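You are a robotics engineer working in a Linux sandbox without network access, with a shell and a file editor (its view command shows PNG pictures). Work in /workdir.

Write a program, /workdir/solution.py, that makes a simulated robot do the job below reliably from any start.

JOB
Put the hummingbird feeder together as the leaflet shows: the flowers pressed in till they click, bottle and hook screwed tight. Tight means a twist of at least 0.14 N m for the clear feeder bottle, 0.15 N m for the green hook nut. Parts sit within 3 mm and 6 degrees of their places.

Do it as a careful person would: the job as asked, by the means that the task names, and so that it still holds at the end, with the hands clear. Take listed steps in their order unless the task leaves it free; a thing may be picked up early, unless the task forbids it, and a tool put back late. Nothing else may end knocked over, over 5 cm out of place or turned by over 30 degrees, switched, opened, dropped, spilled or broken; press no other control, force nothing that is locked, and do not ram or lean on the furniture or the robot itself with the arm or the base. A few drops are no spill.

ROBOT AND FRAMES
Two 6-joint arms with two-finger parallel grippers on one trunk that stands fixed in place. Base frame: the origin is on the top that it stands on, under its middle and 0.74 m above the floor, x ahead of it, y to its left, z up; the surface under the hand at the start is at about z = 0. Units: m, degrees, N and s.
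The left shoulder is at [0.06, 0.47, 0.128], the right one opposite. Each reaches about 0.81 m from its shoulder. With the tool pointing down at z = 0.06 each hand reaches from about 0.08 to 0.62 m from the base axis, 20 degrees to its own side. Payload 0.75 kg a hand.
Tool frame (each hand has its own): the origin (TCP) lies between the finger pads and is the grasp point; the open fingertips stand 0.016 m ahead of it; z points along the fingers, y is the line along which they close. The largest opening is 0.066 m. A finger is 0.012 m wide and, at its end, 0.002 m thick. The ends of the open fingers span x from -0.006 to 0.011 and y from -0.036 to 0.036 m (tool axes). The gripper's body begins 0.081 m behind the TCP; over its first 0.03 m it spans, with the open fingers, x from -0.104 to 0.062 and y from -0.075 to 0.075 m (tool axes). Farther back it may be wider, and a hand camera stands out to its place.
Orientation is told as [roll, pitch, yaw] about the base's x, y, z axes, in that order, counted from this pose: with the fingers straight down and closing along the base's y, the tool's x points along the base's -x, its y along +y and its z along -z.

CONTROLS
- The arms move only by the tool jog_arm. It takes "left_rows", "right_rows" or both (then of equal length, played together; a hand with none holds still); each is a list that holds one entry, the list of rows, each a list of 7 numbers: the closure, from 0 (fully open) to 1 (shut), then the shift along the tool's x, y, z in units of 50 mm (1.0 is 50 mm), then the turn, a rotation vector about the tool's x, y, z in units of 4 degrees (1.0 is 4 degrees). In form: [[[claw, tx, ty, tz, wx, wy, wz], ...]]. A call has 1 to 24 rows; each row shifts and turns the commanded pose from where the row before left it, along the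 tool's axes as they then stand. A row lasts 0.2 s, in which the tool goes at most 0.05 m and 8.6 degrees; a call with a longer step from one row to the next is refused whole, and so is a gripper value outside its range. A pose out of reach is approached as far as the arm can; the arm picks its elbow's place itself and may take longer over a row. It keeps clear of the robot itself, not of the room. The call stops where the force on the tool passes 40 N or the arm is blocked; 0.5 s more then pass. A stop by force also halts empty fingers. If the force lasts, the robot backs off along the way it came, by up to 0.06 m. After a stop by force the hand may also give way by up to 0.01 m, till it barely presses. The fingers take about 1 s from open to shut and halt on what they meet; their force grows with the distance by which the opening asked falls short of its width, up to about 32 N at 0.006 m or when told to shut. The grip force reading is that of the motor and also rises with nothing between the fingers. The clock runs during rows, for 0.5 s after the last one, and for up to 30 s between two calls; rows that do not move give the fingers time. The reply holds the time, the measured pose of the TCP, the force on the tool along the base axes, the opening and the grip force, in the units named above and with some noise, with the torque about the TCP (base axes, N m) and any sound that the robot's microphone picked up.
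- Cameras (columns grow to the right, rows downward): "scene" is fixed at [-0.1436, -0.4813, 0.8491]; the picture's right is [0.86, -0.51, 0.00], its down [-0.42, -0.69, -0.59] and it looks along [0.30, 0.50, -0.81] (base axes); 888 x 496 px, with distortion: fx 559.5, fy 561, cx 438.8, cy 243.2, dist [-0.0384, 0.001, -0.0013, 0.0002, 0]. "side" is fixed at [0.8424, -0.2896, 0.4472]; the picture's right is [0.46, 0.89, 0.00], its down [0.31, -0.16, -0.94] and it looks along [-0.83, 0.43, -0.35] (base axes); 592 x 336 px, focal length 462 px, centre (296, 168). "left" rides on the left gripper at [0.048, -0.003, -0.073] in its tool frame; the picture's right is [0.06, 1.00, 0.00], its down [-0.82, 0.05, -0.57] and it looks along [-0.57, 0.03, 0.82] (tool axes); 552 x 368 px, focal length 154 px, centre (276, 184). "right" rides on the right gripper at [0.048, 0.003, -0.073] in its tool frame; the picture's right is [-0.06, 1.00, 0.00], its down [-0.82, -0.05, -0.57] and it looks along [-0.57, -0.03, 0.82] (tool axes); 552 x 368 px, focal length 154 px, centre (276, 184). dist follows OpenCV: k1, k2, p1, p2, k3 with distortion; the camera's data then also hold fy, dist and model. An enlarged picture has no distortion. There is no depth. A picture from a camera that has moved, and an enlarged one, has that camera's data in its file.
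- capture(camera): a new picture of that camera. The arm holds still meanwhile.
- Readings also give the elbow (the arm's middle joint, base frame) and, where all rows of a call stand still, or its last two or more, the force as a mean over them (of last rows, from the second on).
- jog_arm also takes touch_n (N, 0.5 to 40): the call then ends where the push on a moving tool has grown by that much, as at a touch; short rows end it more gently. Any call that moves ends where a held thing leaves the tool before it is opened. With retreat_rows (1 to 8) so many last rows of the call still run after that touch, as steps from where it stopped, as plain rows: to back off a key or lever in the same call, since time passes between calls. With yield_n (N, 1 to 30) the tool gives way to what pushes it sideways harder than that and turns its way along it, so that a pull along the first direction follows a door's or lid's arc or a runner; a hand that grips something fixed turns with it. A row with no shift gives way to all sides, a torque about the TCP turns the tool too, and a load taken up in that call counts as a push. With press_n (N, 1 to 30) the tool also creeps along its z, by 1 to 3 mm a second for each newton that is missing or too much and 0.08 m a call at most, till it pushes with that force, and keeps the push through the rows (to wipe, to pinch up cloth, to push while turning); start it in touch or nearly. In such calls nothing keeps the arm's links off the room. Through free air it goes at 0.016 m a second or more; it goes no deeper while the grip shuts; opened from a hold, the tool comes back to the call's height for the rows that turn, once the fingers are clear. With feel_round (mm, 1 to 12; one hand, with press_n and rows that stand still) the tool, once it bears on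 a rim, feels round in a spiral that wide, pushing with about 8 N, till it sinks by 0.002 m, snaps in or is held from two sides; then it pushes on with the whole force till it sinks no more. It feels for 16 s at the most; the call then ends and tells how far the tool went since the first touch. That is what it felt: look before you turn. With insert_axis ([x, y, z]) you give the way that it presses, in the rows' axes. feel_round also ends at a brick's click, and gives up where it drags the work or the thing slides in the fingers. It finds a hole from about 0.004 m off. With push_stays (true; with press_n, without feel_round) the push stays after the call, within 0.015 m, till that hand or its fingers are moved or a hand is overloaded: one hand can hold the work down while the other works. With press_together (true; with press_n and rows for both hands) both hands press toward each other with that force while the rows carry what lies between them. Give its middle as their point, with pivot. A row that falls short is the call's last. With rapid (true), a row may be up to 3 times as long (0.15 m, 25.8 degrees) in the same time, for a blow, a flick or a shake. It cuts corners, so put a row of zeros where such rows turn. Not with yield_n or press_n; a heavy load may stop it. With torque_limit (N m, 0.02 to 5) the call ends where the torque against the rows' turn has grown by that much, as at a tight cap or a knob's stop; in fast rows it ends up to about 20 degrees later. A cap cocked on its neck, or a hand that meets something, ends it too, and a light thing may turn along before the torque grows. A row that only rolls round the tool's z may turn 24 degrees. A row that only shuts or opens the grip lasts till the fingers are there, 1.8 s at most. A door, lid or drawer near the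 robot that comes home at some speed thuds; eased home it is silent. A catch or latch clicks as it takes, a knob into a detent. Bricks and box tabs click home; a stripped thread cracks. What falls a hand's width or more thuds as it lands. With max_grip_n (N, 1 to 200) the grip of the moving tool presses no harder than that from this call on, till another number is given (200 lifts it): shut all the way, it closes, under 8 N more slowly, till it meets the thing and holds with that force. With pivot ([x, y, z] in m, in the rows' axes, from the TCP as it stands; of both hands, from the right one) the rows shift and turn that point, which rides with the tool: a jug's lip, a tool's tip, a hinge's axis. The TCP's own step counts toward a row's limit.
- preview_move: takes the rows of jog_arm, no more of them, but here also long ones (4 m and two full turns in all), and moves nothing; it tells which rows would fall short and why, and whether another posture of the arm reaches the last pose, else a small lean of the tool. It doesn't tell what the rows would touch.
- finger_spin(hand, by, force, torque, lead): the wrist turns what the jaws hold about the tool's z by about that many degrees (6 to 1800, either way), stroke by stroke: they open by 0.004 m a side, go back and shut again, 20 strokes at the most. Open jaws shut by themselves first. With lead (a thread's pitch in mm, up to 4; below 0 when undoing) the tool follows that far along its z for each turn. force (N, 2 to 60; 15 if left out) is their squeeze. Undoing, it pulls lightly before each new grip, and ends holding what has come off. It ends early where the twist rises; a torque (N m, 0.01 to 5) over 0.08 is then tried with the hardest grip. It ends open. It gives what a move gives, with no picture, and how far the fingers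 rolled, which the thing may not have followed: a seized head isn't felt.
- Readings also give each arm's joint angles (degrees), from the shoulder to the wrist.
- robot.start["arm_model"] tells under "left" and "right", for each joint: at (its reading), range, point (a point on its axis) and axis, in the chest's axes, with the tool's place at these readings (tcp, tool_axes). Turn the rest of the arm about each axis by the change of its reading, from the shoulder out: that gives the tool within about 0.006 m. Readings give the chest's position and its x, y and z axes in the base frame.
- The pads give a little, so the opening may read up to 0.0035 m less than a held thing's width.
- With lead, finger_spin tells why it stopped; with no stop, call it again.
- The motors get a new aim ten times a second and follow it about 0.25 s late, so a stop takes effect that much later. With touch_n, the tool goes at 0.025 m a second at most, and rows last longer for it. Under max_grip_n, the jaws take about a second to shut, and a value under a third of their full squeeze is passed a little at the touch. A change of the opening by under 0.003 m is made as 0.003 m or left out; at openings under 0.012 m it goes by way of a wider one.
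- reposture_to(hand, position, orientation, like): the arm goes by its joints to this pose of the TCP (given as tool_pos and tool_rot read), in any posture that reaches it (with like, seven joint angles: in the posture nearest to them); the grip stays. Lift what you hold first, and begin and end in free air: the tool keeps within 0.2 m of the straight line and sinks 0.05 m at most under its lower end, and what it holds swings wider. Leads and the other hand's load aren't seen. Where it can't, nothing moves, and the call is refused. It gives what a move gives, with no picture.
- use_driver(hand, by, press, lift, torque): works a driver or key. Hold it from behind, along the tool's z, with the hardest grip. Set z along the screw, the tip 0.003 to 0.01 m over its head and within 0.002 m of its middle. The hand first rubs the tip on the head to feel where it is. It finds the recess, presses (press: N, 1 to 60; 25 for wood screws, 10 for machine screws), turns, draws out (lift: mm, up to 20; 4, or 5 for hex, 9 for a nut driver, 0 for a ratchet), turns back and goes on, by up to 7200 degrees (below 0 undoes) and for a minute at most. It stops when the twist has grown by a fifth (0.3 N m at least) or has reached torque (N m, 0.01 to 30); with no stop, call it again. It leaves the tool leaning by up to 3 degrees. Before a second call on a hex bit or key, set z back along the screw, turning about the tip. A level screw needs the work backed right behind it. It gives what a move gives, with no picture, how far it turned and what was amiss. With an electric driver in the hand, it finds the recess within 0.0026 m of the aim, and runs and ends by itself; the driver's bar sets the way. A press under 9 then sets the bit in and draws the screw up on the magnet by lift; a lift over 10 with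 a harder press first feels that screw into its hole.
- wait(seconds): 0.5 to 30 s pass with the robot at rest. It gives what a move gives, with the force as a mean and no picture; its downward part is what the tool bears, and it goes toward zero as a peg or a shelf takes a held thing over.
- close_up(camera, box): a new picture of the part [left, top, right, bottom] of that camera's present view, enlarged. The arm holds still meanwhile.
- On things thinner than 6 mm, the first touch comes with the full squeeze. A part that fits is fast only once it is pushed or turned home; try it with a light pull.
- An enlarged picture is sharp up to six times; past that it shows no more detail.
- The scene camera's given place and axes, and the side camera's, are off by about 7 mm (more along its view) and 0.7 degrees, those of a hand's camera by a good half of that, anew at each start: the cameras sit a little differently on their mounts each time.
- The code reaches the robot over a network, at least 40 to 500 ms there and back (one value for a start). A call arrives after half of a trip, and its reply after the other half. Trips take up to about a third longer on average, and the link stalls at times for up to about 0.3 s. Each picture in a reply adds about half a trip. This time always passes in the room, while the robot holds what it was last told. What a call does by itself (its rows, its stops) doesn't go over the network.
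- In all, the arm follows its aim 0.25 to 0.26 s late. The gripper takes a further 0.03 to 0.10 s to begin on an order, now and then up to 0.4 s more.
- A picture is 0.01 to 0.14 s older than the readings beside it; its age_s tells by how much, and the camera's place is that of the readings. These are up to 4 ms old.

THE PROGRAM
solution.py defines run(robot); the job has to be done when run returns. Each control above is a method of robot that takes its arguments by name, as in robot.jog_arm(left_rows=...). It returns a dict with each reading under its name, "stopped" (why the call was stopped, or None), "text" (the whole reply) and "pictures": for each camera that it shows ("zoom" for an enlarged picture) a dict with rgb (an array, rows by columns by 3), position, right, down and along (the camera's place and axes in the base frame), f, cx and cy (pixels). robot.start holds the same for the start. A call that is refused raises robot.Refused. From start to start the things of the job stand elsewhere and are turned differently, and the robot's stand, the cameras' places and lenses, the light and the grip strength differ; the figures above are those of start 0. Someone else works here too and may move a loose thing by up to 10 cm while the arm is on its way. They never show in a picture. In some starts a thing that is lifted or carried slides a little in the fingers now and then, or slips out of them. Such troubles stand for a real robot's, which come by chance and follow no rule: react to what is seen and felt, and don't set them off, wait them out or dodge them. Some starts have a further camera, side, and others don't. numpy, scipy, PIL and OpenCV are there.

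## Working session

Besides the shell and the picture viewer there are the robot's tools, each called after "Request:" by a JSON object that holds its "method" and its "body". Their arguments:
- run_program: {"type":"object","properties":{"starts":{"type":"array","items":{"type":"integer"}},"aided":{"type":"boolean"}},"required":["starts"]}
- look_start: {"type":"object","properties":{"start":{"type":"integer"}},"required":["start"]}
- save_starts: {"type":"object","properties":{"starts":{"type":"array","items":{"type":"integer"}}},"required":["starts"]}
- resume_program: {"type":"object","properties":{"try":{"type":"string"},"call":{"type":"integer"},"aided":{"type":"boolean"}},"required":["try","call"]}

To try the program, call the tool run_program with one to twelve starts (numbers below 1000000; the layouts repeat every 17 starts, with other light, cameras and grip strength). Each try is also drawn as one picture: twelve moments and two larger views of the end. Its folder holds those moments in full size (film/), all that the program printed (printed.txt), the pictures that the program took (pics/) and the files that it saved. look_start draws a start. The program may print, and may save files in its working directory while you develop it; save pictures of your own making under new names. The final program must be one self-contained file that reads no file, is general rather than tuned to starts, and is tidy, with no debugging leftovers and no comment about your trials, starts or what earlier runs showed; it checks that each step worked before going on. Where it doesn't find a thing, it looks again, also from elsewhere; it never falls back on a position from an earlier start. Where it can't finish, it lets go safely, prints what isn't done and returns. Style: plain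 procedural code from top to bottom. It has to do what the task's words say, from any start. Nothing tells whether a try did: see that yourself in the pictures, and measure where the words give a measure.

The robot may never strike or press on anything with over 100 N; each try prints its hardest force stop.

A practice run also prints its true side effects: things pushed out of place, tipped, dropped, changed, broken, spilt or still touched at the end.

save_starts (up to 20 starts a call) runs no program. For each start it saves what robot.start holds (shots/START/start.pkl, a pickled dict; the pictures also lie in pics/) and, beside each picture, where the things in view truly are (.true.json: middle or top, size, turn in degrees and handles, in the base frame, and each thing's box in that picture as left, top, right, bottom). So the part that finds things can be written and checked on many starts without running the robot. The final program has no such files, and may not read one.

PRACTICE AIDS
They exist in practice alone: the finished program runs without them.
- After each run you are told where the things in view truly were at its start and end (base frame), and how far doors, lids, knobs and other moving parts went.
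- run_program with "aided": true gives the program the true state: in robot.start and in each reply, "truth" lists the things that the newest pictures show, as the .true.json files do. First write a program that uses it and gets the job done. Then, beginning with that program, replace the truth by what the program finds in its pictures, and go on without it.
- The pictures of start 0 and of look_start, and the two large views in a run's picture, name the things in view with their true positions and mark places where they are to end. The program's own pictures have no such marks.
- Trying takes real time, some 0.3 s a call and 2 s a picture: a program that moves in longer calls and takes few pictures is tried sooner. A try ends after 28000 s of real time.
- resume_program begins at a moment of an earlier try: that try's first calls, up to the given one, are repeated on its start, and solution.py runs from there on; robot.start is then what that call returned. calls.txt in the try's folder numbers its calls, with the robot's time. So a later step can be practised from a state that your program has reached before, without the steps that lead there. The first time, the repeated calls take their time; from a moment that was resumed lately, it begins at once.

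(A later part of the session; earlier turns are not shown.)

```bash
cd /workdir && cat src/70_steps.py; cat tools/debug.py tools/steps.sh tools/lg.sh tools/resume.sh tools/build.sh
```

```text
# ---------------------------------------------------------------- the leaflet's steps

RING_SEAT, FLOWER_DEPTH, BOTTLE_SEAT, ROOF_SEAT, NUT_SEAT = 6 * MM, 8 * MM, 27.7 * MM, 141.7 * MM, 175.5 * MM
COLLAR_TOP, STUD_TIP = 40 * MM, 187.7 * MM


def note_loose(cell, arm):
    """Note that the held part is on the feeder now, and where, so that it is not lifted again."""
    cell["loose"] = inverse(cell["at"]["dish"]) @ held_parts(arm)[0][1]


def see_loose(cell, arm, shape):
    """Look at the part that was let go on the feeder. Returns its pose in the dish's frame."""
    cell["loose"] = inspect(cell, arm, shape, upright(cell["loose"]))
    if cell["loose"] is None:
        cell["at"][shape["name"]] = pose(cell["at"]["dish"][:3, 3])
        raise Trouble(f"the {shape['name']} is not on the feeder")
    return cell["loose"]


def confirm(cell, arm, shape, position):
    """Count the part that was let go on the feeder as fitted, if it is seen to sit at that position."""
    found = see_loose(cell, arm, shape)
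    if size(found[:3, 3] - position) > 2.2 * MM or angle_between(found[:3, 2], UP) > 4.5:
        raise Trouble(f"the {shape['name']} is not down in its place")
    add_to_feeder(cell, shape, pose(position, spin(yaw_of(found))))


def put_ring(cell):
    if cell["loose"] is not None:
        cell["at"]["ring"], cell["loose"] = cell["at"]["dish"] @ cell["loose"], None
    holds = [(0.0, pose(bearing(a) * 0.079 + UP * MM, tilted(a + side, 0)) @ pose(-PAD))
             for a in range(15, 360, 30) for side in (90, -90)]
    arm = fetch(cell, RING, holds)
    seat = carry_over(cell, arm, [(0.0, pose(UP * RING_SEAT, spin(90 * k))) for k in range(4)], 0.055)
    off = line_up(cell, arm, seat, [0.036, 0.024, 0.011, 0.004], 1.0 * MM)
    if off[2] > 0.011:
        raise Trouble("the ring did not go down over the dish")
    touch_down(arm, off[2])
    ease_off(arm, true_pose(arm))
    cell["loose"] = seat
    let_go(arm, 0.014, 0.06)
    confirm(cell, arm, RING, seat[:3, 3])


def press_till_click(arm, forces):
    """Press harder and harder till a click is heard."""
    stance = true_pose(arm)
    for force in forces:
        if "snap" not in arm["heard"]:
            bear_down(arm, stance, force, 1)
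    ease_off(arm, stance)


def press_flower(cell, arm):
    """Press the flower that stands in its socket home with the shut fingertips."""
    holds = [tip_hold(0.023, yaw, 0) for yaw in range(0, 360, 30)]
    where = upright(cell["at"]["dish"] @ cell["loose"])
    hold = holds[easiest(arm, [(0.0, where @ hold) for hold in holds], 0.0, obstacles(cell), 0.02)]
    travel(cell, arm, shifted(where @ hold, UP * 0.012), LOW)
    goal = upright(cell["at"]["dish"] @ see_loose(cell, arm, FLOWER)) @ hold
    set_opening(arm, 0.0)
    move(arm, goal, step=0.008)
    trim(arm, goal, PAD, 1.2 * MM, 2 * MM)
    touch_down(arm, 0.009)
    press_till_click(arm, (10, 15, 20, 24, 27, 30, 32, 32))
    rise(arm, 0.03)
    set_opening(arm, GRIPS["flower"][0])


def put_flower(cell):
    position = SOCKETS[len(cell["fitted"]) - 1] - UP * FLOWER_DEPTH
    if cell["loose"] is None:
        holds = [(0.12 * abs(lean), tip_hold(9.8 * MM, yaw, lean))
                 for yaw in range(18, 360, 36) for lean in (0, 10, -10, 20, -20)]
        arm = fetch(cell, FLOWER, holds)
        if len(cell["fitted"]) < 4:
            cell["at"]["flower"] = arm["taken_at"]
        seat = carry_over(cell, arm, [(0.0, pose(position, spin(yaw))) for yaw in range(0, 360, 15)], 0.03)
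        arm["heard"] = ""
        off = enter(cell, arm, seat, FLOWER_DEPTH, 0.8 * MM)
        note_loose(cell, arm)
        cell["loose"][:3, 3] = position
        touch_down(arm, off[2])
        press_till_click(arm, (9, 9, 14, 16))
        let_go(arm, 0.036, 0.03)
    arm = cell["arms"][cell["working"]]
    if "snap" not in arm["heard"] or see_loose(cell, arm, FLOWER)[2, 3] > position[2] + 2 * MM:
        arm["heard"] = ""
        press_flower(cell, arm)
    if "snap" not in arm["heard"]:
        press_flower(cell, arm)
    confirm(cell, arm, FLOWER, position)


def grip_loose(cell, shape, height):
    """Grip the part that is loose on the feeder along its axis. Returns the arm."""
    arm = cell["arms"][cell["working"]]
    if not arm["held"]:
        found = see_loose(cell, arm, shape)
        arm["held"] = (shape, inverse(true_pose(arm)) @ cell["at"]["dish"] @ found)
    regrip(arm, height)
    return arm


def put_bottle(cell):
    seat = pose(UP * BOTTLE_SEAT)
    if cell["loose"] is None:
        arm = fetch(cell, BOTTLE, BOTTLE_HOLDS)
        carry_over(cell, arm, [(0.0, seat @ pose(rotation=spin(yaw))) for yaw in range(0, 360, 15)], 0.035)
        off = enter(cell, arm, seat, COLLAR_TOP - BOTTLE_SEAT, 0.9 * MM)
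        note_loose(cell, arm)
        touch_down(arm, off[2] - 4 * MM)
        ease_off(arm, true_pose(arm))
    arm = grip_loose(cell, BOTTLE, BOTTLE_GRIP)
    check_both(cell, arm, seat)
    run_down(cell, arm, seat, BOTTLE_GRIP, 14)
    if roll_room(arm) < 70:
        regrip(arm, BOTTLE_GRIP, -180)
    if not tighten(arm, 18):
        raise Trouble("the bottle did not get tight")
    cell["loose"] = seat
    let_go(arm, FULL_OPENING, 0.08)
    confirm(cell, arm, BOTTLE, seat[:3, 3])


def stud_tip(cell, arm):
    """Where the tip of the fitted bottle's stud is seen to be from here."""
    where = upright(cell["at"]["dish"]) @ pose(UP * BOTTLE_SEAT)
    view = look(arm, extent(BOTTLE, where)[BOTTLE["edges"][::3, 2] > 0.08])
    found, share = fit(BOTTLE, where, view, (5, 2.5, 1.5, 1), (0.01, 0.01, 2 * MM, 0.4, 0.4, 1.0), held_parts(arm))
    if share < 0.55:
        raise Trouble("the bottle is no longer where it stood")
    return place(found, UP * (STUD_TIP - BOTTLE_SEAT))


def rehearse_roof(cell, arm):
    """The roof will hide the stud, so learn with the empty hand how a look from beside differs from one from above."""
    dish = upright(find(cell, cell["feeder"], arm))
    over = dish @ pose(UP * (STUD_TIP + 8 * MM))
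    ways = [(yaw, lean) for yaw in range(0, 360, 20) for lean in (0, 12, 24, -12, -24, 36)]
    choices = [(0.1 * abs(lean), over @ tip_hold(22.5 * MM, yaw, lean)) for yaw, lean in ways]
    k = easiest(arm, choices, 0.04, obstacles(cell), 0.01)
    above, lean = choices[k][1], ways[k][1]
    choices = []
    for aside in [bearing(angle) * 0.11 for angle in range(0, 360, 30)]:
        view = {**arm["wide"], "camera": shifted(above, aside) @ arm["mount"]}
        seen = outline(BOTTLE, dish @ pose(UP * BOTTLE_SEAT), view, [(ROOF, shifted(over, aside))])
        near_trunk = max(0.0, 0.11 - size(over[:2, 3] + aside[:2])) / MM
        choices.append((near_trunk - 0.1 * np.sum(seen["points"][:, 2] > 0.1), shifted(above, aside)))
    beside = choices[easiest(arm, choices, 0.04, obstacles(cell))][1]
    set_opening(arm, GRIPS["roof"][0])
    travel(cell, arm, shifted(above, -UP * 0.022), HIGH)
    follow_part(cell, arm, cell["feeder"])
    tip = stud_tip(cell, arm)
    move(arm, above)
    move(arm, beside)
    return {"lean": lean, "beside": beside, "offsets": arm["offsets"], "drift": tip - stud_tip(cell, arm)}


def put_roof(cell):
    if holder(cell, "roof"):
        put_aside(cell, call_up(cell, holder(cell, "roof")))
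    make_room(cell)
    arm = nearest_arm(cell, cell["at"]["roof"][:3, 3])
    rehearsal = rehearse_roof(cell, arm)
    find(cell, ROOF, arm)
    take(cell, call_up(cell, arm), ROOF, [(0.0, tip_hold(22.5 * MM, yaw, rehearsal["lean"])) for yaw in range(0, 360, 20)])
    arm["offsets"] = rehearsal["offsets"]
    travel(cell, arm, rehearsal["beside"], LOW)
    tip = stud_tip(cell, arm) + rehearsal["drift"]
    for k, aside in enumerate([np.zeros(3)] + [bearing(120 * k + 60 * (k // 3)) * 1.7 * MM for k in range(6)]):
        check_held(arm)
        mouth = place(arm["held"][1], UP * 17 * MM)
        goal = pose(tip + aside + UP * 4 * MM, swing(held_parts(arm)[0][1][:3, 2], UP) @ true_pose(arm)[:3, :3]) @ pose(-mouth)
        if k == 0:
            move(arm, shifted(goal, UP * 0.021))
            move(arm, goal, step=0.012)
        trim(arm, goal, mouth, 0.7 * MM, 1.6 * MM, tries=8)
        touch_down(arm, place(true_pose(arm), mouth)[2] - tip[2] + 7 * MM)
        if place(true_pose(arm), mouth)[2] < tip[2] - 4 * MM:
            break
        sink(arm, -6 * MM)
    else:
        raise Trouble("the roof did not go onto the stud")
    move(arm, shifted(true_pose(arm), UP * (ROOF_SEAT + 6 * MM - held_parts(arm)[0][1][2, 3])), step=0.004)
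    touch_down(arm, held_parts(arm)[0][1][2, 3] - ROOF_SEAT + 2 * MM)
    ease_off(arm, true_pose(arm))
    let_go(arm, GRIPS["roof"][0], 0.03)
    where = pose(tip - UP * (STUD_TIP - ROOF_SEAT))
    for _ in range(3):
        found, share = fit(ROOF, where, look(arm, extent(ROOF, where)), (6, 3, 1.5, 1), (5 * MM, 5 * MM, 5 * MM, 4, 4, 1))
        if share > GOOD_FIT["roof"] and abs(found[2, 3] - where[2, 3]) < 3 * MM and angle_between(found[:3, 2], UP) < 5:
            add_to_feeder(cell, ROOF, pose(UP * ROOF_SEAT))
            return
        rise(arm, 0.015)
    cell["at"]["roof"] = pose(tip * [1, 1, 0])
    raise Trouble("the roof does not rest on the bottle")


def put_nut(cell):
    seat = pose(UP * NUT_SEAT)
    if cell["loose"] is None:
        arm = fetch(cell, NUT, axial_holds(NUT_GRIP, [a + b for a in (0, 180) for b in range(-45, 46, 15)]))
        carry_over(cell, arm, with_room_to_roll(cell, arm, NUT_SEAT), 0.025)
        off = enter(cell, arm, seat, STUD_TIP - NUT_SEAT, 0.8 * MM)
        note_loose(cell, arm)
        touch_down(arm, off[2] - 5 * MM)
    else:
        arm = grip_loose(cell, NUT, NUT_GRIP)
    run_down(cell, arm, seat, NUT_GRIP, 11)
    across = wrap(heading(true_pose(arm)[:3, 0]) - yaw_of(held_parts(arm)[0][1]), 180)
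    regrip(arm, HOOK_GRIP, across - 180 * (roll_room(arm) - across < 90), 2 * MM)
    tight = tighten(arm, 24)
    note_loose(cell, arm)
    cell["loose"][:3, 3] = seat[:3, 3]
    let_go(arm, GRIPS["nut"][0], 0.02)
    if not tight:
        raise Trouble("the nut did not get tight")
    confirm(cell, arm, NUT, seat[:3, 3])


# ---------------------------------------------------------------- the job

STEPS = ([("ring", put_ring)] + [("flower", put_flower)] * 4
         + [("bottle", put_bottle), ("roof", put_roof), ("nut", put_nut)])


def set_up(cell):
    """Get the arms out of the cameras' way, the outer one first, and learn how their own cameras sit and see."""
    for arm in sorted(cell["arms"].values(), key=lambda arm: -arm["read"][1, 3] * np.sign(arm["points"][1, 1])):
        move(arm, within_reach(arm, shifted(true_pose(arm), UP * max(0.0, 0.3 - arm["read"][2, 3]))), rest=0)
        park(cell, arm)
        arm["balance"] = balance_of(cell["robot"].capture(camera=arm["hand"])["pictures"][arm["hand"]])
        if not any(find_mount(arm) for _ in range(3)):
            print(f"The {arm['hand']} camera does not show its fingertips clearly.")


def survey(cell):
    """Find the parts, and how far forward and back they stand."""
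    set_up(cell)
    pictures = fixed_pictures(cell)
    for shape in (DISH, RING, ROOF, FLOWER, NUT, BOTTLE):
        for point in sightings(cell, shape, pictures)[:1]:
            cell["at"][shape["name"]] = pose(point)
    ends = [where[0, 3] + way * (breadth(cell, name) + 0.02) for name, where in cell["at"].items() for way in (-1, 1)]
    cell["span"] = (min(ends + [-0.05]), max(ends + [0.28]))
    if "flower" in cell["at"]:
        cell["at"].setdefault("bottle", cell["at"]["flower"])
    for shape in (BOTTLE, RING, ROOF, NUT, DISH):
        if shape["name"] not in cell["at"] or shape["name"] in ("bottle", "nut", "dish"):
            find(cell, shape, cell["arms"].get(cell["working"]))
    cell["surveyed"] = True
    make_room(cell)


def get_clear(cell):
    """Draw the working hand back. It lets go of a part that is on the feeder already."""
    arm = cell["arms"].get(cell["working"])
    if not arm:
        return
    jog(arm, still(arm, 2))
    if arm["held"] and cell["loose"] is not None:
        ease_off(arm, true_pose(arm))
        note_loose(cell, arm)
        let_go(arm, GRIPS[arm["held"][0]["name"]][0], GRIPS[arm["held"][0]["name"]][2])
    elif arm["held"] and arm["width"] < arm["held_width"] - 3 * MM:
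        cell["at"][arm["held"][0]["name"]] = pose(held_parts(arm)[0][1][:3, 3] * [1, 1, 0])
        let_go(arm, 0.03, 0.04)
    elif cell["loose"] is None:
        if not arm["held"]:
            set_opening(arm, max(arm["width"], 0.03))
        rise(arm, 0.04)


def recover(cell, wanted):
    """After a failure: get clear, see where the feeder is, and put down any part but the wanted one."""
    get_clear(cell)
    if holder(cell, "dish"):
        put_down(cell, holder(cell, "dish"), holder(cell, "dish")["taken_at"][:3, 3] * [1, 1, 0])
    if cell["surveyed"] and cell["loose"] is None:
        arm = cell["arms"].get(cell["working"])
        find(cell, cell["feeder"], arm if arm and not arm["held"] else None)
    for arm in cell["arms"].values():
        if arm["held"] and arm["held"][0]["name"] != wanted:
            put_aside(cell, call_up(cell, arm))


def leave(cell):
    """Put down whatever a hand still holds, and take the hands away."""
    if len(cell["fitted"]) < len(STEPS):
        get_clear(cell)
    for arm in cell["arms"].values():
        if arm["held"]:
            put_aside(cell, call_up(cell, arm))
    if cell["working"]:
        rise(cell["arms"][cell["working"]], 0.03)
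        park(cell, cell["arms"][cell["working"]])


def succeeds(action, cell, *details):
    try:
        action(cell, *details)
        return True
    except (Trouble, cell["robot"].Refused) as trouble:
        print(f"Trouble: {trouble}.")
        return False


def assemble(cell):
    failures = 0
    while len(cell["fitted"]) < len(STEPS) and failures < 5:
        name, step = STEPS[len(cell["fitted"])] if cell["surveyed"] else (None, survey)
        worked = (failures == 0 or succeeds(recover, cell, name)) and succeeds(step, cell)
        failures = 0 if worked else failures + 1
    for _ in range(3):
        if succeeds(leave, cell):
            break
    left = [name for name, _ in STEPS[len(cell["fitted"]):]]
    print("Not fitted: " + ", ".join(left) + "." if left else "The feeder is put together.")


def run(robot):
    assemble({"robot": robot, "arms": {hand: new_arm(robot, hand) for hand in HANDS}, "working": None, "surveyed": False,
              "at": {}, "fitted": [], "loose": None, "feeder": DISH, "span": (-0.5, 0.8),
              "bare": np.zeros(MAP.shape[:2], bool)})


# ======== DEV WRAPPER (not part of the final program)
import pickle as _pk, traceback as _tb, re as _re, sys as _sys
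np.set_printoptions(precision=1, suppress=True, linewidth=200)
_S = {'n': 0, 'call': 0, 'views': [], 'fits': [], 'truth': {}, 'log': [], 't': 0.0}
def _say(*a):
    _S['log'].append(f"[{_S['call']} {_S['t']:.0f}s] " + ' '.join(str(x) for x in a))
def _track(T):
    K = _S.setdefault('known', {})
    for t in T:
        c = np.array(t['centre']); old = K.setdefault(t['name'], [])
        if not any(size(c - o) < .006 for o in old):
            _say('   TRUTH', t['name'], c * 1e3, 'yaw', t.get('yaw'), 'tilt', t.get('tilt'))
            if 'flower' in t['name']: old.append(c)
            else: old[:] = [c]
class _Robot:
    def __init__(s, r): s._r = r; s.start = r.start; s.Refused = r.Refused
    def __getattr__(s, k):
        f = getattr(s._r, k)
        def g(**kw):
            r = f(**kw); _S['call'] += 1; _S['t'] = r.get('clock', _S['t'])
            if r.get('truth'): _S['truth'] = r['truth']; _track(r['truth'])
            opts = {a: b for a, b in kw.items() if not a.endswith('_rows') and a not in ('camera', 'box', 'insert_axis')}
            txt = r.get('text', '')
            extra = [l for l in txt.split('\n') if not _re.match(r'\s*(clock|left|right|chest)[ _:]', l) and l.strip()]
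            if k not in ('capture', 'close_up') and (set(opts) - {'max_grip_n'} or r.get('stopped') or 'sound' in txt.lower() or 'heard' in txt.lower()):
                h = kw.get('hand') or ('left' if 'left_rows' in kw else 'right')
                _say('  CALL', k, opts, 'stopped:', r.get('stopped'), 'F', r.get(h + '_ft_force'), 'M', r.get(h + '_moment'), 'w', r.get(h + '_width'), '|', ' / '.join(extra)[:400])
            _S['last'] = r
            return r
        return g
_look, _fit, _level, _check, _trim, _find_mount, _run = look, fit, level, check_both, trim, find_mount, run
def look(arm, around=None):
    v = _look(arm, around); _S['n'] += 1; v['n'] = _S['n']
    _S['views'].append(dict(n=_S['n'], call=_S['call'], hand=arm['hand'], pic=_S['last']['pictures'].get('zoom') or _S['last']['pictures'][arm['hand']], camera=v['camera'], balance=arm['balance'],
        hidden=np.packbits(v['hidden'] > .5), mount=arm['mount'], width=arm['width'], truth=_S['last'].get('truth'), fits=[], by=_sys._getframe(1).f_code.co_name))
    return v
def fit(shape, where, view, reaches, slack, others=(), prior=None, by_colour=False):
    w, sh = _fit(shape, where, view, reaches, slack, others, prior, by_colour)
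    if 'n' in view and not by_colour and reaches[-1] <= 1:
        _S['views'][view['n'] - 1]['fits'].append((shape['name'], where, w, sh, [(s['name'], t) for s, t in others], slack, {k: v for k, v in shape.items() if k != 'guide'} if shape['name'] == 'dish' else None))
        d = difference(where if prior is None else prior, w)
        _say(f"v{view['n']} fit {shape['name']} {sh:.2f} moved", d[:3] * 1e3, np.degrees(d[3:]), 'at', w[:3, 3] * 1e3, f'tilt {angle_between(w[:3,2],UP):.1f}')
    return w, sh
def check_both(cell, arm, seat):
    off = _check(cell, arm, seat); _say('   OFF', off * 1e3, f"rel tilt {angle_between(held_parts(arm)[0][1][:3,2], cell['at']['dish'][:3,2]):.1f}", 'offsets', np.degrees(arm['offsets'])); return off
def trim(arm, goal, point=(0.0, 0.0, TIP), *a, **k):
    c = _S['call']; e0 = place(goal, point) - place(true_pose(arm), point); ok = _trim(arm, goal, point, *a, **k)
    _say('   trim', ok, _S['call'] - c, e0 * 1e3, '->', (place(goal, point) - place(true_pose(arm), point)) * 1e3); return ok
def find_mount(arm):
    ok = _find_mount(arm); _say('mount', arm['hand'], ok, difference(arm['given_mount'], arm['mount'])[:3] * 1e3); return ok
_inspect = inspect
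def inspect(cell, arm, shape, seat):
    f = _inspect(cell, arm, shape, seat); _say('   INSPECT', shape['name'], None if f is None else ((f[:3, 3] - seat[:3, 3]) * 1e3, round(angle_between(f[:3, 2], UP), 1))); return f
def _freeze(cell, name=None, args=()):
    c = {k: v for k, v in cell.items() if k not in ('robot', 'arms', 'feeder', 'fitted')}
    c['fitted'] = [(s['name'], t) for s, t in cell['fitted']]
    c['arms'] = {h: {k: ((v[0]['name'], v[1]) if k == 'held' and v else v) for k, v in a.items() if k != 'robot'} for h, a in cell['arms'].items()}
    c['side'] = 'side' in cell['robot'].start['pictures']
    c['_entry'] = (name, [('arm', x['hand']) if isinstance(x, dict) and 'hand' in x else ('shape', x['name']) if isinstance(x, dict) else ('v', x) for x in args])
    _pk.dump(c, open(f"ck_{_S['call']}.pkl", 'wb'))
def _thaw(robot, path):
    c = _pk.load(open(path, 'rb')); c['robot'] = robot; c.setdefault('surveyed', True); c.setdefault('loose', None); c.setdefault('span', (-0.07, 0.31)); c.setdefault('working', 'right'); c.setdefault('bare', np.ones(MAP.shape[:2], bool)); f, c['fitted'], c['feeder'] = c['fitted'], [], DISH
    robot.start = {**robot.start, 'pictures': {k: None for k in ('scene', 'side')[:1 + c['side']]}}
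    for n, t in f: add_to_feeder(c, SHAPES[n], t)
    for a in c['arms'].values():
        a['robot'] = robot
        if a['held']: a['held'] = (SHAPES[a['held'][0]], a['held'][1])
    return c
def _named(name):
    f = globals()[name]
    def g(*a, **k):
        _say('==', name, *[x['name'] if 'name' in x else x.get('hand', '') for x in a if isinstance(x, dict)])
        if name.startswith('put_') and name not in ('put_down', 'put_aside'): _freeze(a[0])
        elif name in ('screw_nut',): _freeze(a[0], name, a[1:])
        try: return f(*a, **k)
        except Trouble as e: _say('!! TROUBLE in', name, e); raise
    globals()[name] = g
_follow = follow; _S['follow'] = []
def follow(arm, path, **o):
    q, p = arm['joints'], arm['play']; _S['aims'] = None; r = _follow(arm, path, **o)
    _S['follow'].append(dict(call=_S['call'], t=_S['t'], by=_sys._getframe(1).f_code.co_name, hand=arm['hand'], q=q, play=p, asked=path[-1] - q, cmd=_S['aims'][-1] - q - p, went=arm['joints'] - q, J=chain(arm, q)[1])); return r
_drive = drive
def drive(arm, aims, rest=2, **o):
    _S['aims'] = aims; return _drive(arm, aims, rest, **o)
_shift_aim, _roll = shift_aim, roll
def _f(v, n=2): return ' '.join(f'{x:.{n}f}' for x in v)
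def _report(what, arm, p, q):
    tau = -chain(arm, arm['joints'])[1].T @ np.r_[arm['force'], arm['moment']]
    _say(f'   {what} went', _f((true_pose(arm)[:3, 3] - p[:3, 3]) * 1e3, 1), f'tilt {angle_between(true_pose(arm)[:3,2], p[:3,2]):.1f}', 'F', _f(arm['force'], 0), f"Mz {arm['moment'][2]:.2f} | play", _f(np.degrees(arm['play'])), '| tau', _f(tau), f"w {arm['width']*1e3:.1f}")
def shift_aim(arm, change):
    p = true_pose(arm); q = arm['joints']; r = _shift_aim(arm, change); _report('sink:' + _sys._getframe(1).f_code.co_name[:4], arm, p, q); return r
def roll(arm, degrees, pace, **o):
    p = true_pose(arm); q = arm['joints']; r = _roll(arm, degrees, pace, **o); _report(f'sink:ROLL {degrees:.0f}/{np.degrees(arm["joints"]-q)[5]:.0f} {"STOP" if r["stopped"] else ""}', arm, p, q); return r
for _n in list(globals()):
    if _n.startswith('put_') or _n in ('get_clear', 'find_to_take') or _n in ('find', 'take', 'carry_over', 'let_go', 'look_from_above', 'screw_nut', 'move_nut', 'move_feeder', 'recover', 'press_flower', 'tighten', 'regrip', 'rehearse_roof'): _named(_n)
STEPS = [(n, globals()[f.__name__]) for n, f in STEPS]
_measure_held = measure_held
def measure_held(arm, view):
    h = arm['held'][1]; ok = _measure_held(arm, view); d = difference(h, arm['held'][1])
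    if not ok or size(d[:3]) > 2.5 * MM or size(d[3:] - h[:3, 2] * (d[3:] @ h[:3, 2])) > .06: _say('   SLIDE', arm['held'][0]['name'], ok, d[:3] * 1e3, np.degrees(d[3:]), f"w {arm['width']*1e3:.1f}", _sys._getframe(2).f_code.co_name)
    return ok
def run(robot):
    try:
        if '_RESUME' in globals():
            _S['call'] = int(_re.findall(r'ck_(\d+)', _RESUME)[0]); cell = _thaw(_Robot(robot), _RESUME); name, args = cell.pop('_entry', (None, ()))
            if name: globals()[name](cell, *[cell['arms'][x] if k == 'arm' else SHAPES[x] if k == 'shape' else x for k, x in args])
            assemble(cell)
        else: _run(_Robot(robot))
    except SystemExit: pass
    except Exception: _say(_tb.format_exc()); print(_tb.format_exc()[-600:])
    finally:
        open('log.txt', 'w').write('\n'.join(_S['log']) + '\n'); _pk.dump(_S['views'], open('views.pkl', 'wb')); _pk.dump(_S['follow'], open('follow.pkl', 'wb'))
        print('calls', _S['call'], 'views', _S['n'], 'clock', _S['t'])

#!/bin/bash
# usage: steps.sh rundir  -> step list with call numbers, troubles and inspections
grep -E '!!|== (put|move|press|rec|tighten)|INSPECT|leant|stopped: [^N]' /workdir/runs/$1/log.txt | grep -v 'torque_limit' | sed -e 's/array//' -e 's/  */ /g' -e 's/== //' | cut -c1-${W:-110} | tr '\n' ';'; echo
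#!/bin/bash
# usage: lg.sh rundir from-pattern [grep pattern]
sed -n "/$2/,\$p" /workdir/runs/$1/log.txt | grep -E "${3:-== put|OFF|CALL|trim|!!|sink}" | sed -e 's/ offsets.*//' -e 's/CALL jog_arm//' -e 's/  */ /g' -e 's/; the commanded pose is now the measured one//' | cut -c1-${W:-160}
#!/bin/bash
# usage: tools/resume.sh rundir call [extra]   -> builds a dev solution that resumes from that checkpoint
echo "_RESUME = '/workdir/runs/$1/ck_$2.pkl'" > /tmp/_res.py; shift 2; /workdir/tools/build.sh "$@" /workdir/tools/debug.py /tmp/_res.py
#!/bin/bash
# usage: tools/build.sh [extra files...]  (src/*.py + extras -> solution.py)
cd /workdir; cat src/[0-9]*.py "$@" > solution.py; python3 -m py_compile solution.py && echo built $(wc -l < solution.py)
```

```bash
cd /workdir && tools/build.sh tools/debug.py && ls runs | tail -5
```

```text
built 1909
019_start15
019_start2
019_start3
019_start4
019_start5
```

Request:
{"method": "run_program", "body": {"starts": [3,13,16,14,7,8], "aided": true}}

```text
start 3: the program ran to its end; ended at 965 s after 681 calls; force stops 0; side effects: none; picture: runs/020_start3/film.png
truly, at the start (base frame, m): red feeder dish middle [0.161, 0.043, 0.02], turned -57.0 degrees; green perch ring middle [0.073, 0.274, 0.006], turned -90.0 degrees; red feeder roof middle [0.266, 0.251, 0.017], turned -89.0 degrees; yellow feeder flower middle [0.008, -0.168, 0.019], turned -84.0 degrees; yellow feeder flower middle [0.014, -0.228, 0.019], turned -84.0 degrees; yellow feeder flower middle [0.068, -0.162, 0.019], turned -84.0 degrees; yellow feeder flower middle [0.074, -0.222, 0.019], turned -84.0 degrees; clear feeder bottle middle [0.051, -0.293, 0.086], turned -84.0 degrees; green hook nut middle [0.196, -0.111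, 0.026], turned -83.0 degrees; leaflet middle [0.471, 0.346, 0.133], turned -86.0 degrees; drying board middle [0.045, -0.229, 0.009], turned -84.0 degrees
truly, at the end (base frame, m): red feeder dish middle [0.149, 0.022, 0.02], turned -69.0 degrees; green perch ring middle [0.149, 0.022, 0.012], turned 121.0 degrees; red feeder roof middle [0.149, 0.022, 0.159], turned -125.0 degrees; yellow feeder flower middle [0.112, 0.038, 0.036], turned -142.0 degrees; yellow feeder flower middle [0.132, -0.014, 0.036], turned -113.0 degrees; yellow feeder flower middle [0.164, 0.057, 0.036], turned -108.0 degrees; yellow feeder flower middle [0.184, 0.005, 0.036], turned -95.0 degrees; clear feeder bottle middle [0.149, 0.022, 0.108], turned -135.0 degrees; green hook nut middle [0.148, 0.022, 0.202], turned 74.0 degrees; leaflet middle [0.471, 0.346, 0.133], turned -86.0 degrees; drying board middle [0.045, -0.23, 0.009], turned -85.0 degrees
Trouble: the left arm was stopped on its way.
Trouble: the ring is not in the hand as it was gripped.
The feeder is put together.
calls 681 views 167 clock 964.8

start 13: the program ran to its end; ended at 93 s after 73 calls; force stops 0; side effects: none; picture: runs/020_start13/film.png
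truly, at the start (base frame, m): red feeder dish middle [0.166, 0.007, 0.02], turned -78.0 degrees; green perch ring middle [0.039, 0.28, 0.006], turned -73.0 degrees; red feeder roof middle [0.22, 0.24, 0.017], turned -90.0 degrees; yellow feeder flower middle [0.045, -0.174, 0.019], turned -111.0 degrees; yellow feeder flower middle [0.023, -0.229, 0.019], turned -111.0 degrees; yellow feeder flower middle [0.101, -0.195, 0.019], turned -111.0 degrees; yellow feeder flower middle [0.079, -0.251, 0.019], turned -111.0 degrees; clear feeder bottle middle [0.026, -0.305, 0.086], turned -111.0 degrees; green hook nut middle [0.213, -0.095, 0.026], turned -86.0 degrees; leaflet middle [0.396, 0.167, 0.133], turned -91.0 degrees; drying board middle [0.05, -0.244, 0.009], turned -111.0 degrees
truly, at the end (base frame, m): red feeder dish middle [0.166, 0.007, 0.02], turned -78.0 degrees; green perch ring middle [0.039, 0.28, 0.006], turned -73.0 degrees; red feeder roof middle [0.22, 0.24, 0.017], turned -90.0 degrees; yellow feeder flower middle [0.045, -0.174, 0.019], turned -111.0 degrees; yellow feeder flower middle [0.023, -0.229, 0.019], turned -111.0 degrees; yellow feeder flower middle [0.101, -0.195, 0.019], turned -111.0 degrees; yellow feeder flower middle [0.079, -0.251, 0.019], turned -111.0 degrees; clear feeder bottle middle [0.026, -0.305, 0.086], turned -111.0 degrees; green hook nut middle [0.213, -0.095, 0.026], turned -86.0 degrees; leaflet middle [0.396, 0.167, 0.133], turned -91.0 degrees; drying board middle [0.05, -0.244, 0.009], turned -111.0 degrees
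Trouble: the right arm was stopped on its way.
Trouble: the right arm was stopped on its way.
Trouble: the right arm was stopped on its way.
Trouble: the right arm was stopped on its way.
Trouble: the right arm was stopped on its way.
Not fitted: ring, flower, flower, flower, flower, bottle, roof, nut.
calls 73 views 10 clock 93.4

start 16: the program ran to its end; ended at 299 s after 183 calls; force stops 0; side effects: none; picture: runs/020_start16/film.png
truly, at the start (base frame, m): red feeder dish middle [0.175, 0.052, 0.02], turned -72.0 degrees; green perch ring middle [0.041, 0.277, 0.006], turned -65.0 degrees; red feeder roof middle [0.239, 0.239, 0.017], turned -103.0 degrees; yellow feeder flower middle [0.021, -0.122, 0.019], turned -87.0 degrees; yellow feeder flower middle [0.024, -0.182, 0.019], turned -87.0 degrees; yellow feeder flower middle [0.081, -0.119, 0.019], turned -87.0 degrees; yellow feeder flower middle [0.084, -0.179, 0.019], turned -87.0 degrees; clear feeder bottle middle [0.057, -0.25, 0.086], turned -87.0 degrees; green hook nut middle [0.201, -0.174, 0.026], turned -122.0 degrees; leaflet middle [0.435, 0.145, 0.133], turned -92.0 degrees; drying board middle [0.054, -0.185, 0.009], turned -87.0 degrees
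truly, at the end (base frame, m): red feeder dish middle [0.179, 0.019, 0.02], turned -74.0 degrees; green perch ring middle [0.179, 0.019, 0.012], turned -76.0 degrees; red feeder roof middle [0.239, 0.239, 0.017], turned -103.0 degrees; yellow feeder flower middle [0.038, -0.055, 0.009], turned -103.0 degrees; yellow feeder flower middle [0.024, -0.182, 0.019], turned -87.0 degrees; yellow feeder flower middle [0.081, -0.119, 0.019], turned -87.0 degrees; yellow feeder flower middle [0.083, -0.179, 0.019], turned -87.0 degrees; clear feeder bottle middle [0.057, -0.25, 0.086], turned -87.0 degrees; green hook nut middle [0.201, -0.174, 0.026], turned -122.0 degrees; leaflet middle [0.435, 0.145, 0.133], turned -92.0 degrees; drying board middle [0.054, -0.185, 0.009], turned -87.0 degrees
Trouble: the dish is no longer where it stood.
Trouble: the dish is no longer where it stood.
Trouble: the dish is no longer where it stood.
Trouble: the dish is no longer where it stood.
Trouble: the dish is no longer where it stood.
Not fitted: flower, flower, flower, flower, bottle, roof, nut.
calls 183 views 55 clock 299.0

start 14: the program ran to its end; ended at 773 s after 519 calls; force stops 0; side effects: none; picture: runs/020_start14/film.png
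truly, at the start (base frame, m): red feeder dish middle [0.138, 0.033, 0.02], turned -96.0 degrees; green perch ring middle [0.044, 0.272, 0.006], turned -71.0 degrees; red feeder roof middle [0.255, 0.271, 0.017], turned -53.0 degrees; yellow feeder flower middle [0.025, -0.187, 0.019], turned -82.0 degrees; yellow feeder flower middle [0.033, -0.247, 0.019], turned -82.0 degrees; yellow feeder flower middle [0.084, -0.179, 0.019], turned -82.0 degrees; yellow feeder flower middle [0.092, -0.239, 0.019], turned -82.0 degrees; clear feeder bottle middle [0.072, -0.311, 0.086], turned -82.0 degrees; green hook nut middle [0.281, 0.0, 0.026], turned -59.0 degrees; leaflet middle [0.471, 0.283, 0.133], turned -92.0 degrees; drying board middle [0.063, -0.247, 0.009], turned -82.0 degrees
truly, at the end (base frame, m): red feeder dish middle [0.14, 0.032, 0.02], turned -100.0 degrees; green perch ring middle [0.14, 0.033, 0.012], turned -100.0 degrees; red feeder roof middle [0.14, 0.031, 0.159], turned -84.0 degrees; yellow feeder flower middle [0.108, 0.009, 0.036], turned -128.0 degrees; yellow feeder flower middle [0.163, -0.001, 0.036], turned -81.0 degrees; yellow feeder flower middle [0.118, 0.063, 0.036], turned -83.0 degrees; yellow feeder flower middle [0.171, 0.054, 0.036], turned 178.0 degrees; clear feeder bottle middle [0.14, 0.032, 0.108], turned -133.0 degrees; green hook nut middle [0.14, 0.032, 0.202], turned 44.0 degrees; leaflet middle [0.471, 0.283, 0.133], turned -92.0 degrees; drying board middle [0.065, -0.247, 0.009], turned -82.0 degrees
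Trouble: the dish is no longer where it stood.
The feeder is put together.
calls 519 views 137 clock 773.1

start 7: the program ran to its end; ended at 869 s after 514 calls; force stops 0; side effects: none; picture: runs/020_start7/film.png
truly, at the start (base frame, m): red feeder dish middle [0.145, 0.016, 0.02], turned -103.0 degrees; green perch ring middle [0.039, 0.25, 0.006], turned -67.0 degrees; red feeder roof middle [0.225, 0.282, 0.017], turned -91.0 degrees; yellow feeder flower middle [0.016, -0.136, 0.019], turned -83.0 degrees; yellow feeder flower middle [0.023, -0.196, 0.019], turned -83.0 degrees; yellow feeder flower middle [0.075, -0.129, 0.019], turned -83.0 degrees; yellow feeder flower middle [0.083, -0.188, 0.019], turned -83.0 degrees; clear feeder bottle middle [0.061, -0.261, 0.086], turned -83.0 degrees; green hook nut middle [0.207, -0.096, 0.026], turned -121.0 degrees; leaflet middle [0.429, 0.174, 0.133], turned -98.0 degrees; drying board middle [0.053, -0.196, 0.009], turned -83.0 degrees
truly, at the end (base frame, m): red feeder dish middle [0.146, 0.005, 0.02], turned -116.0 degrees; green perch ring middle [0.147, 0.006, 0.012], turned -26.0 degrees; red feeder roof middle [0.147, 0.005, 0.159], turned -122.0 degrees; yellow feeder flower middle [0.133, 0.042, 0.036], turned -144.0 degrees; yellow feeder flower middle [0.183, 0.017, 0.036], turned -114.0 degrees; yellow feeder flower middle [0.159, -0.032, 0.036], turned -97.0 degrees; yellow feeder flower middle [0.109, -0.008, 0.036], turned -128.0 degrees; clear feeder bottle middle [0.146, 0.005, 0.108], turned -108.0 degrees; green hook nut middle [0.146, 0.005, 0.202], turned 41.0 degrees; leaflet middle [0.429, 0.174, 0.133], turned -98.0 degrees; drying board middle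 [0.053, -0.197, 0.009], turned -84.0 degrees
The feeder is put together.
calls 514 views 132 clock 868.8

start 8: the program ran to its end; ended at 791 s after 520 calls; force stops 0; side effects: none; picture: runs/020_start8/film.png
truly, at the start (base frame, m): red feeder dish middle [0.152, 0.039, 0.02], turned -108.0 degrees; green perch ring middle [0.05, 0.264, 0.006], turned -74.0 degrees; red feeder roof middle [0.235, 0.242, 0.017], turned -95.0 degrees; yellow feeder flower middle [0.007, -0.142, 0.019], turned -64.0 degrees; yellow feeder flower middle [0.033, -0.196, 0.019], turned -64.0 degrees; yellow feeder flower middle [0.061, -0.116, 0.019], turned -64.0 degrees; yellow feeder flower middle [0.087, -0.17, 0.019], turned -64.0 degrees; clear feeder bottle middle [0.09, -0.245, 0.086], turned -64.0 degrees; green hook nut middle [0.27, -0.08, 0.026], turned -110.0 degrees; leaflet middle [0.433, 0.296, 0.133], turned -91.0 degrees; drying board middle [0.062, -0.187, 0.009], turned -64.0 degrees
truly, at the end (base frame, m): red feeder dish middle [0.144, 0.022, 0.02], turned -107.0 degrees; green perch ring middle [0.144, 0.023, 0.012], turned -17.0 degrees; red feeder roof middle [0.144, 0.022, 0.159], turned -113.0 degrees; yellow feeder flower middle [0.109, 0.003, 0.036], turned -120.0 degrees; yellow feeder flower middle [0.126, 0.056, 0.036], turned -15.0 degrees; yellow feeder flower middle [0.162, -0.013, 0.036], turned -60.0 degrees; yellow feeder flower middle [0.179, 0.04, 0.036], turned -32.0 degrees; clear feeder bottle middle [0.144, 0.022, 0.108], turned -64.0 degrees; green hook nut middle [0.144, 0.022, 0.202], turned 80.0 degrees; leaflet middle [0.433, 0.296, 0.133], turned -91.0 degrees; drying board middle [0.064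, -0.185, 0.009], turned -65.0 degrees
The feeder is put together.
calls 520 views 138 clock 790.7
```

```bash
cd /workdir; for s in 3 13 16 14; do echo "--- $s"; W=220 tools/steps.sh 020_start$s; done; grep -h SLIDE runs/020_*/log.txt | cut -c1-150
```

```text
--- 3
[21 30s] move_feeder ;[38 53s] put_down left;[46 64s] move_nut ;[63 85s] put_aside right;[63 85s] put_down right;[70 96s] put_ring ;[104 144s] CALL jog_arm {} stopped: stopped in row 3 (left hand): the held thing left the tool; the commanded pose is now the measured one F [-0.1, -0.9, 1.4] M [0.1, -0.01, -0.03] w 0.0 | stopped in row 3 (left hand): t;[104 144s] !! TROUBLE in put_ring the left arm was stopped on its way;[104 144s] recover ;[110 150s] put_ring ;[136 176s] !! TROUBLE in take the ring is not in the hand as it was gripped;[136 176s] !! TROUBLE in put_ring the ring is not in the hand as it was gripped;[136 176s] recover ;[143 191s] put_ring ;[165 222s] INSPECT ring (([ 0.9, 1.3, -0.8]), 0.2);[165 222s] put_flower ;[233 305s] INSPECT flower (([-0.1, -0.1, 0.2]), 0.6);[234 305s] INSPECT flower (([-0., 0., -0.]), 0.6);[234 305s] put_flower ;[268 348s] INSPECT flower (([-0.1, -0.2, -0.1]), 0.6);[269 348s] INSPECT flower (([-0. , 0.1, 0. ]), 0.7);[269 348s] put_flower ;[328 417s] INSPECT flower (([ 0. , -0.1, 0.4]), 0.5);[329 417s] INSPECT flower (([-0. , 0. , 0.1]), 0.4);[329 417s] put_flower ;[371 469s] INSPECT flower (([-0.3, -0.1, 0.5]), 0.6);[372 469s] INSPECT flower (([-0. , -0. , 0.1]), 0.7);[372 469s] put_bottle ;[443 596s] tighten right;[458 619s] INSPECT bottle (([ 0.3, -0.1, 0. ]), 0.2);[458 619s] put_roof ;[510 692s] put_nut ;[657 925s] tighten right;[678 957s] INSPECT nut (([-0.6, 0.1, -0.2]), 0.5);
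--- 13
[12 18s] CALL jog_arm {} stopped: stopped in row 17 (right hand): the arm was blocked (hand on something outside); the commanded pose is now the measured one F [-4.4, 5.7, -1.8] M [-0.65, -0.35, 0.14] w 0.0661 | stops so;[12 18s] !! TROUBLE in look_from_above the right arm was stopped on its way;[12 18s] !! TROUBLE in find the right arm was stopped on its way;[12 18s] recover ;[26 35s] CALL jog_arm {} stopped: stopped in row 17 (right hand): the arm was blocked (hand on something outside); the commanded pose is now the measured one F [-0.6, 1.9, -1.4] M [-0.09, -0.08, -0.01] w 0.0661 | stops s;[26 35s] !! TROUBLE in look_from_above the right arm was stopped on its way;[26 35s] !! TROUBLE in find the right arm was stopped on its way;[26 35s] recover ;[40 51s] CALL jog_arm {} stopped: stopped in row 17 (right hand): the arm was blocked (hand on something outside); the commanded pose is now the measured one F [-0.8, 2.7, 0.3] M [-0.15, -0.07, 0.07] w 0.0661 | stops so ;[40 51s] !! TROUBLE in look_from_above the right arm was stopped on its way;[40 51s] !! TROUBLE in find the right arm was stopped on its way;[40 51s] recover ;[54 68s] CALL jog_arm {} stopped: stopped in row 17 (right hand): the arm was blocked (hand on something outside); the commanded pose is now the measured one F [-1.0, 2.2, -1.2] M [-0.17, -0.09, 0.03] w 0.0661 | stops so;[54 68s] !! TROUBLE in look_from_above the right arm was stopped on its way;[54 68s] !! TROUBLE in find the right arm was stopped on its way;[54 68s] recover ;[68 85s] CALL jog_arm {} stopped: stopped in row 17 (right hand): the arm was blocked; the commanded pose is now the measured one F [-2.9, 1.8, -1.5] M [-0.18, -0.03, 0.04] w 0.0661 | stops so far: 5 / stopped in row 17 ;[68 85s] !! TROUBLE in look_from_above the right arm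 was stopped on its way;[68 85s] !! TROUBLE in find the right arm was stopped on its way;
--- 16
[21 32s] move_feeder ;[39 56s] put_down left;[46 67s] put_ring ;[91 126s] INSPECT ring (([ 0.3, 0.3, -0.6]), 0.1);[91 126s] put_flower ;[113 160s] !! TROUBLE in carry_over the dish is no longer where it stood;[113 160s] !! TROUBLE in put_flower the dish is no longer where it stood;[113 160s] recover ;[120 175s] put_flower ;[124 184s] !! TROUBLE in carry_over the dish is no longer where it stood;[124 184s] !! TROUBLE in put_flower the dish is no longer where it stood;[124 184s] recover ;[131 200s] put_flower ;[135 209s] !! TROUBLE in carry_over the dish is no longer where it stood;[135 209s] !! TROUBLE in put_flower the dish is no longer where it stood;[135 209s] recover ;[142 224s] put_flower ;[146 233s] !! TROUBLE in carry_over the dish is no longer where it stood;[146 233s] !! TROUBLE in put_flower the dish is no longer where it stood;[146 233s] recover ;[153 249s] put_flower ;[157 258s] !! TROUBLE in carry_over the dish is no longer where it stood;[157 258s] !! TROUBLE in put_flower the dish is no longer where it stood;[159 262s] put_aside right;[159 262s] put_down right;
--- 14
[21 28s] move_nut ;[41 48s] put_aside right;[41 48s] put_down right;[48 59s] put_ring ;[87 114s] INSPECT ring (([-0.1, 1.6, -0.6]), 0.3);[87 114s] put_flower ;[111 147s] !! TROUBLE in carry_over the dish is no longer where it stood;[111 147s] !! TROUBLE in put_flower the dish is no longer where it stood;[111 147s] recover ;[118 162s] put_flower ;[141 195s] INSPECT flower (([-0.3, -0.1, 0.7]), 0.5);[142 195s] INSPECT flower (([ 0. , -0.1, -0. ]), 0.5);[142 195s] put_flower ;[188 252s] INSPECT flower (([ 0. , -0.4, 0.5]), 0.7);[189 252s] INSPECT flower (([ 0.1, 0. , -0. ]), 0.6);[189 252s] put_flower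 ;[221 290s] INSPECT flower (([ 0. , -0.2, 0.5]), 0.6);[222 290s] INSPECT flower (([-0. , -0.1, 0.1]), 0.7);[222 290s] put_flower ;[277 356s] INSPECT flower (([-0. , -0.2, 0.9]), 0.2);[278 356s] INSPECT flower (([-0. , -0.1, 0.1]), 0.3);[278 356s] put_bottle ;[343 477s] tighten right;[355 496s] INSPECT bottle (([ 0.3, 0.1, -0.3]), 0.2);[355 496s] put_roof ;[403 560s] put_nut ;[499 736s] tighten right;[516 764s] INSPECT nut (([-0.3, 0.5, 0.4]), 0.1);
[79 104s]    SLIDE ring True [-0.1 -0.6 -3.2] [-1.2 -0.1  0.3] w 5.0 check_both
[493 728s]    SLIDE nut True [2.3 0.3 2.5] [-0.7 -0.8 -4.5] w 23.7 check_both
[97 136s]    SLIDE ring True [-0.   0.8  2.7] [-2.9 -0.1 -0.1] w 5.1 check_both
[135 176s]    SLIDE ring False [0. 0. 0.] [0. 0. 0.] w 5.3 check_held
[136 176s]    SLIDE ring False [0. 0. 0.] [0. 0. 0.] w 5.3 check_held
[146 201s]    SLIDE ring True [ 0.4 -1.6 16.4] [11.4 -0.5  4.8] w 5.1 check_both
[155 209s]    SLIDE ring True [ 0.3 -0.3 -3. ] [-1.2 -0.3  5.2] w 5.1 check_both
[253 329s]    SLIDE flower True [2.4 0.  2.5] [ 0.1 -1.1  0.1] w 25.2 check_both
[296 379s]    SLIDE flower True [ 4.1 -0.2  1.1] [ 0.5 -3.   1.5] w 25.0 check_both
[307 407s]    SLIDE bottle True [2.7 1.7 1. ] [-0.3  1.7 -0.3] w 50.3 check_both
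```

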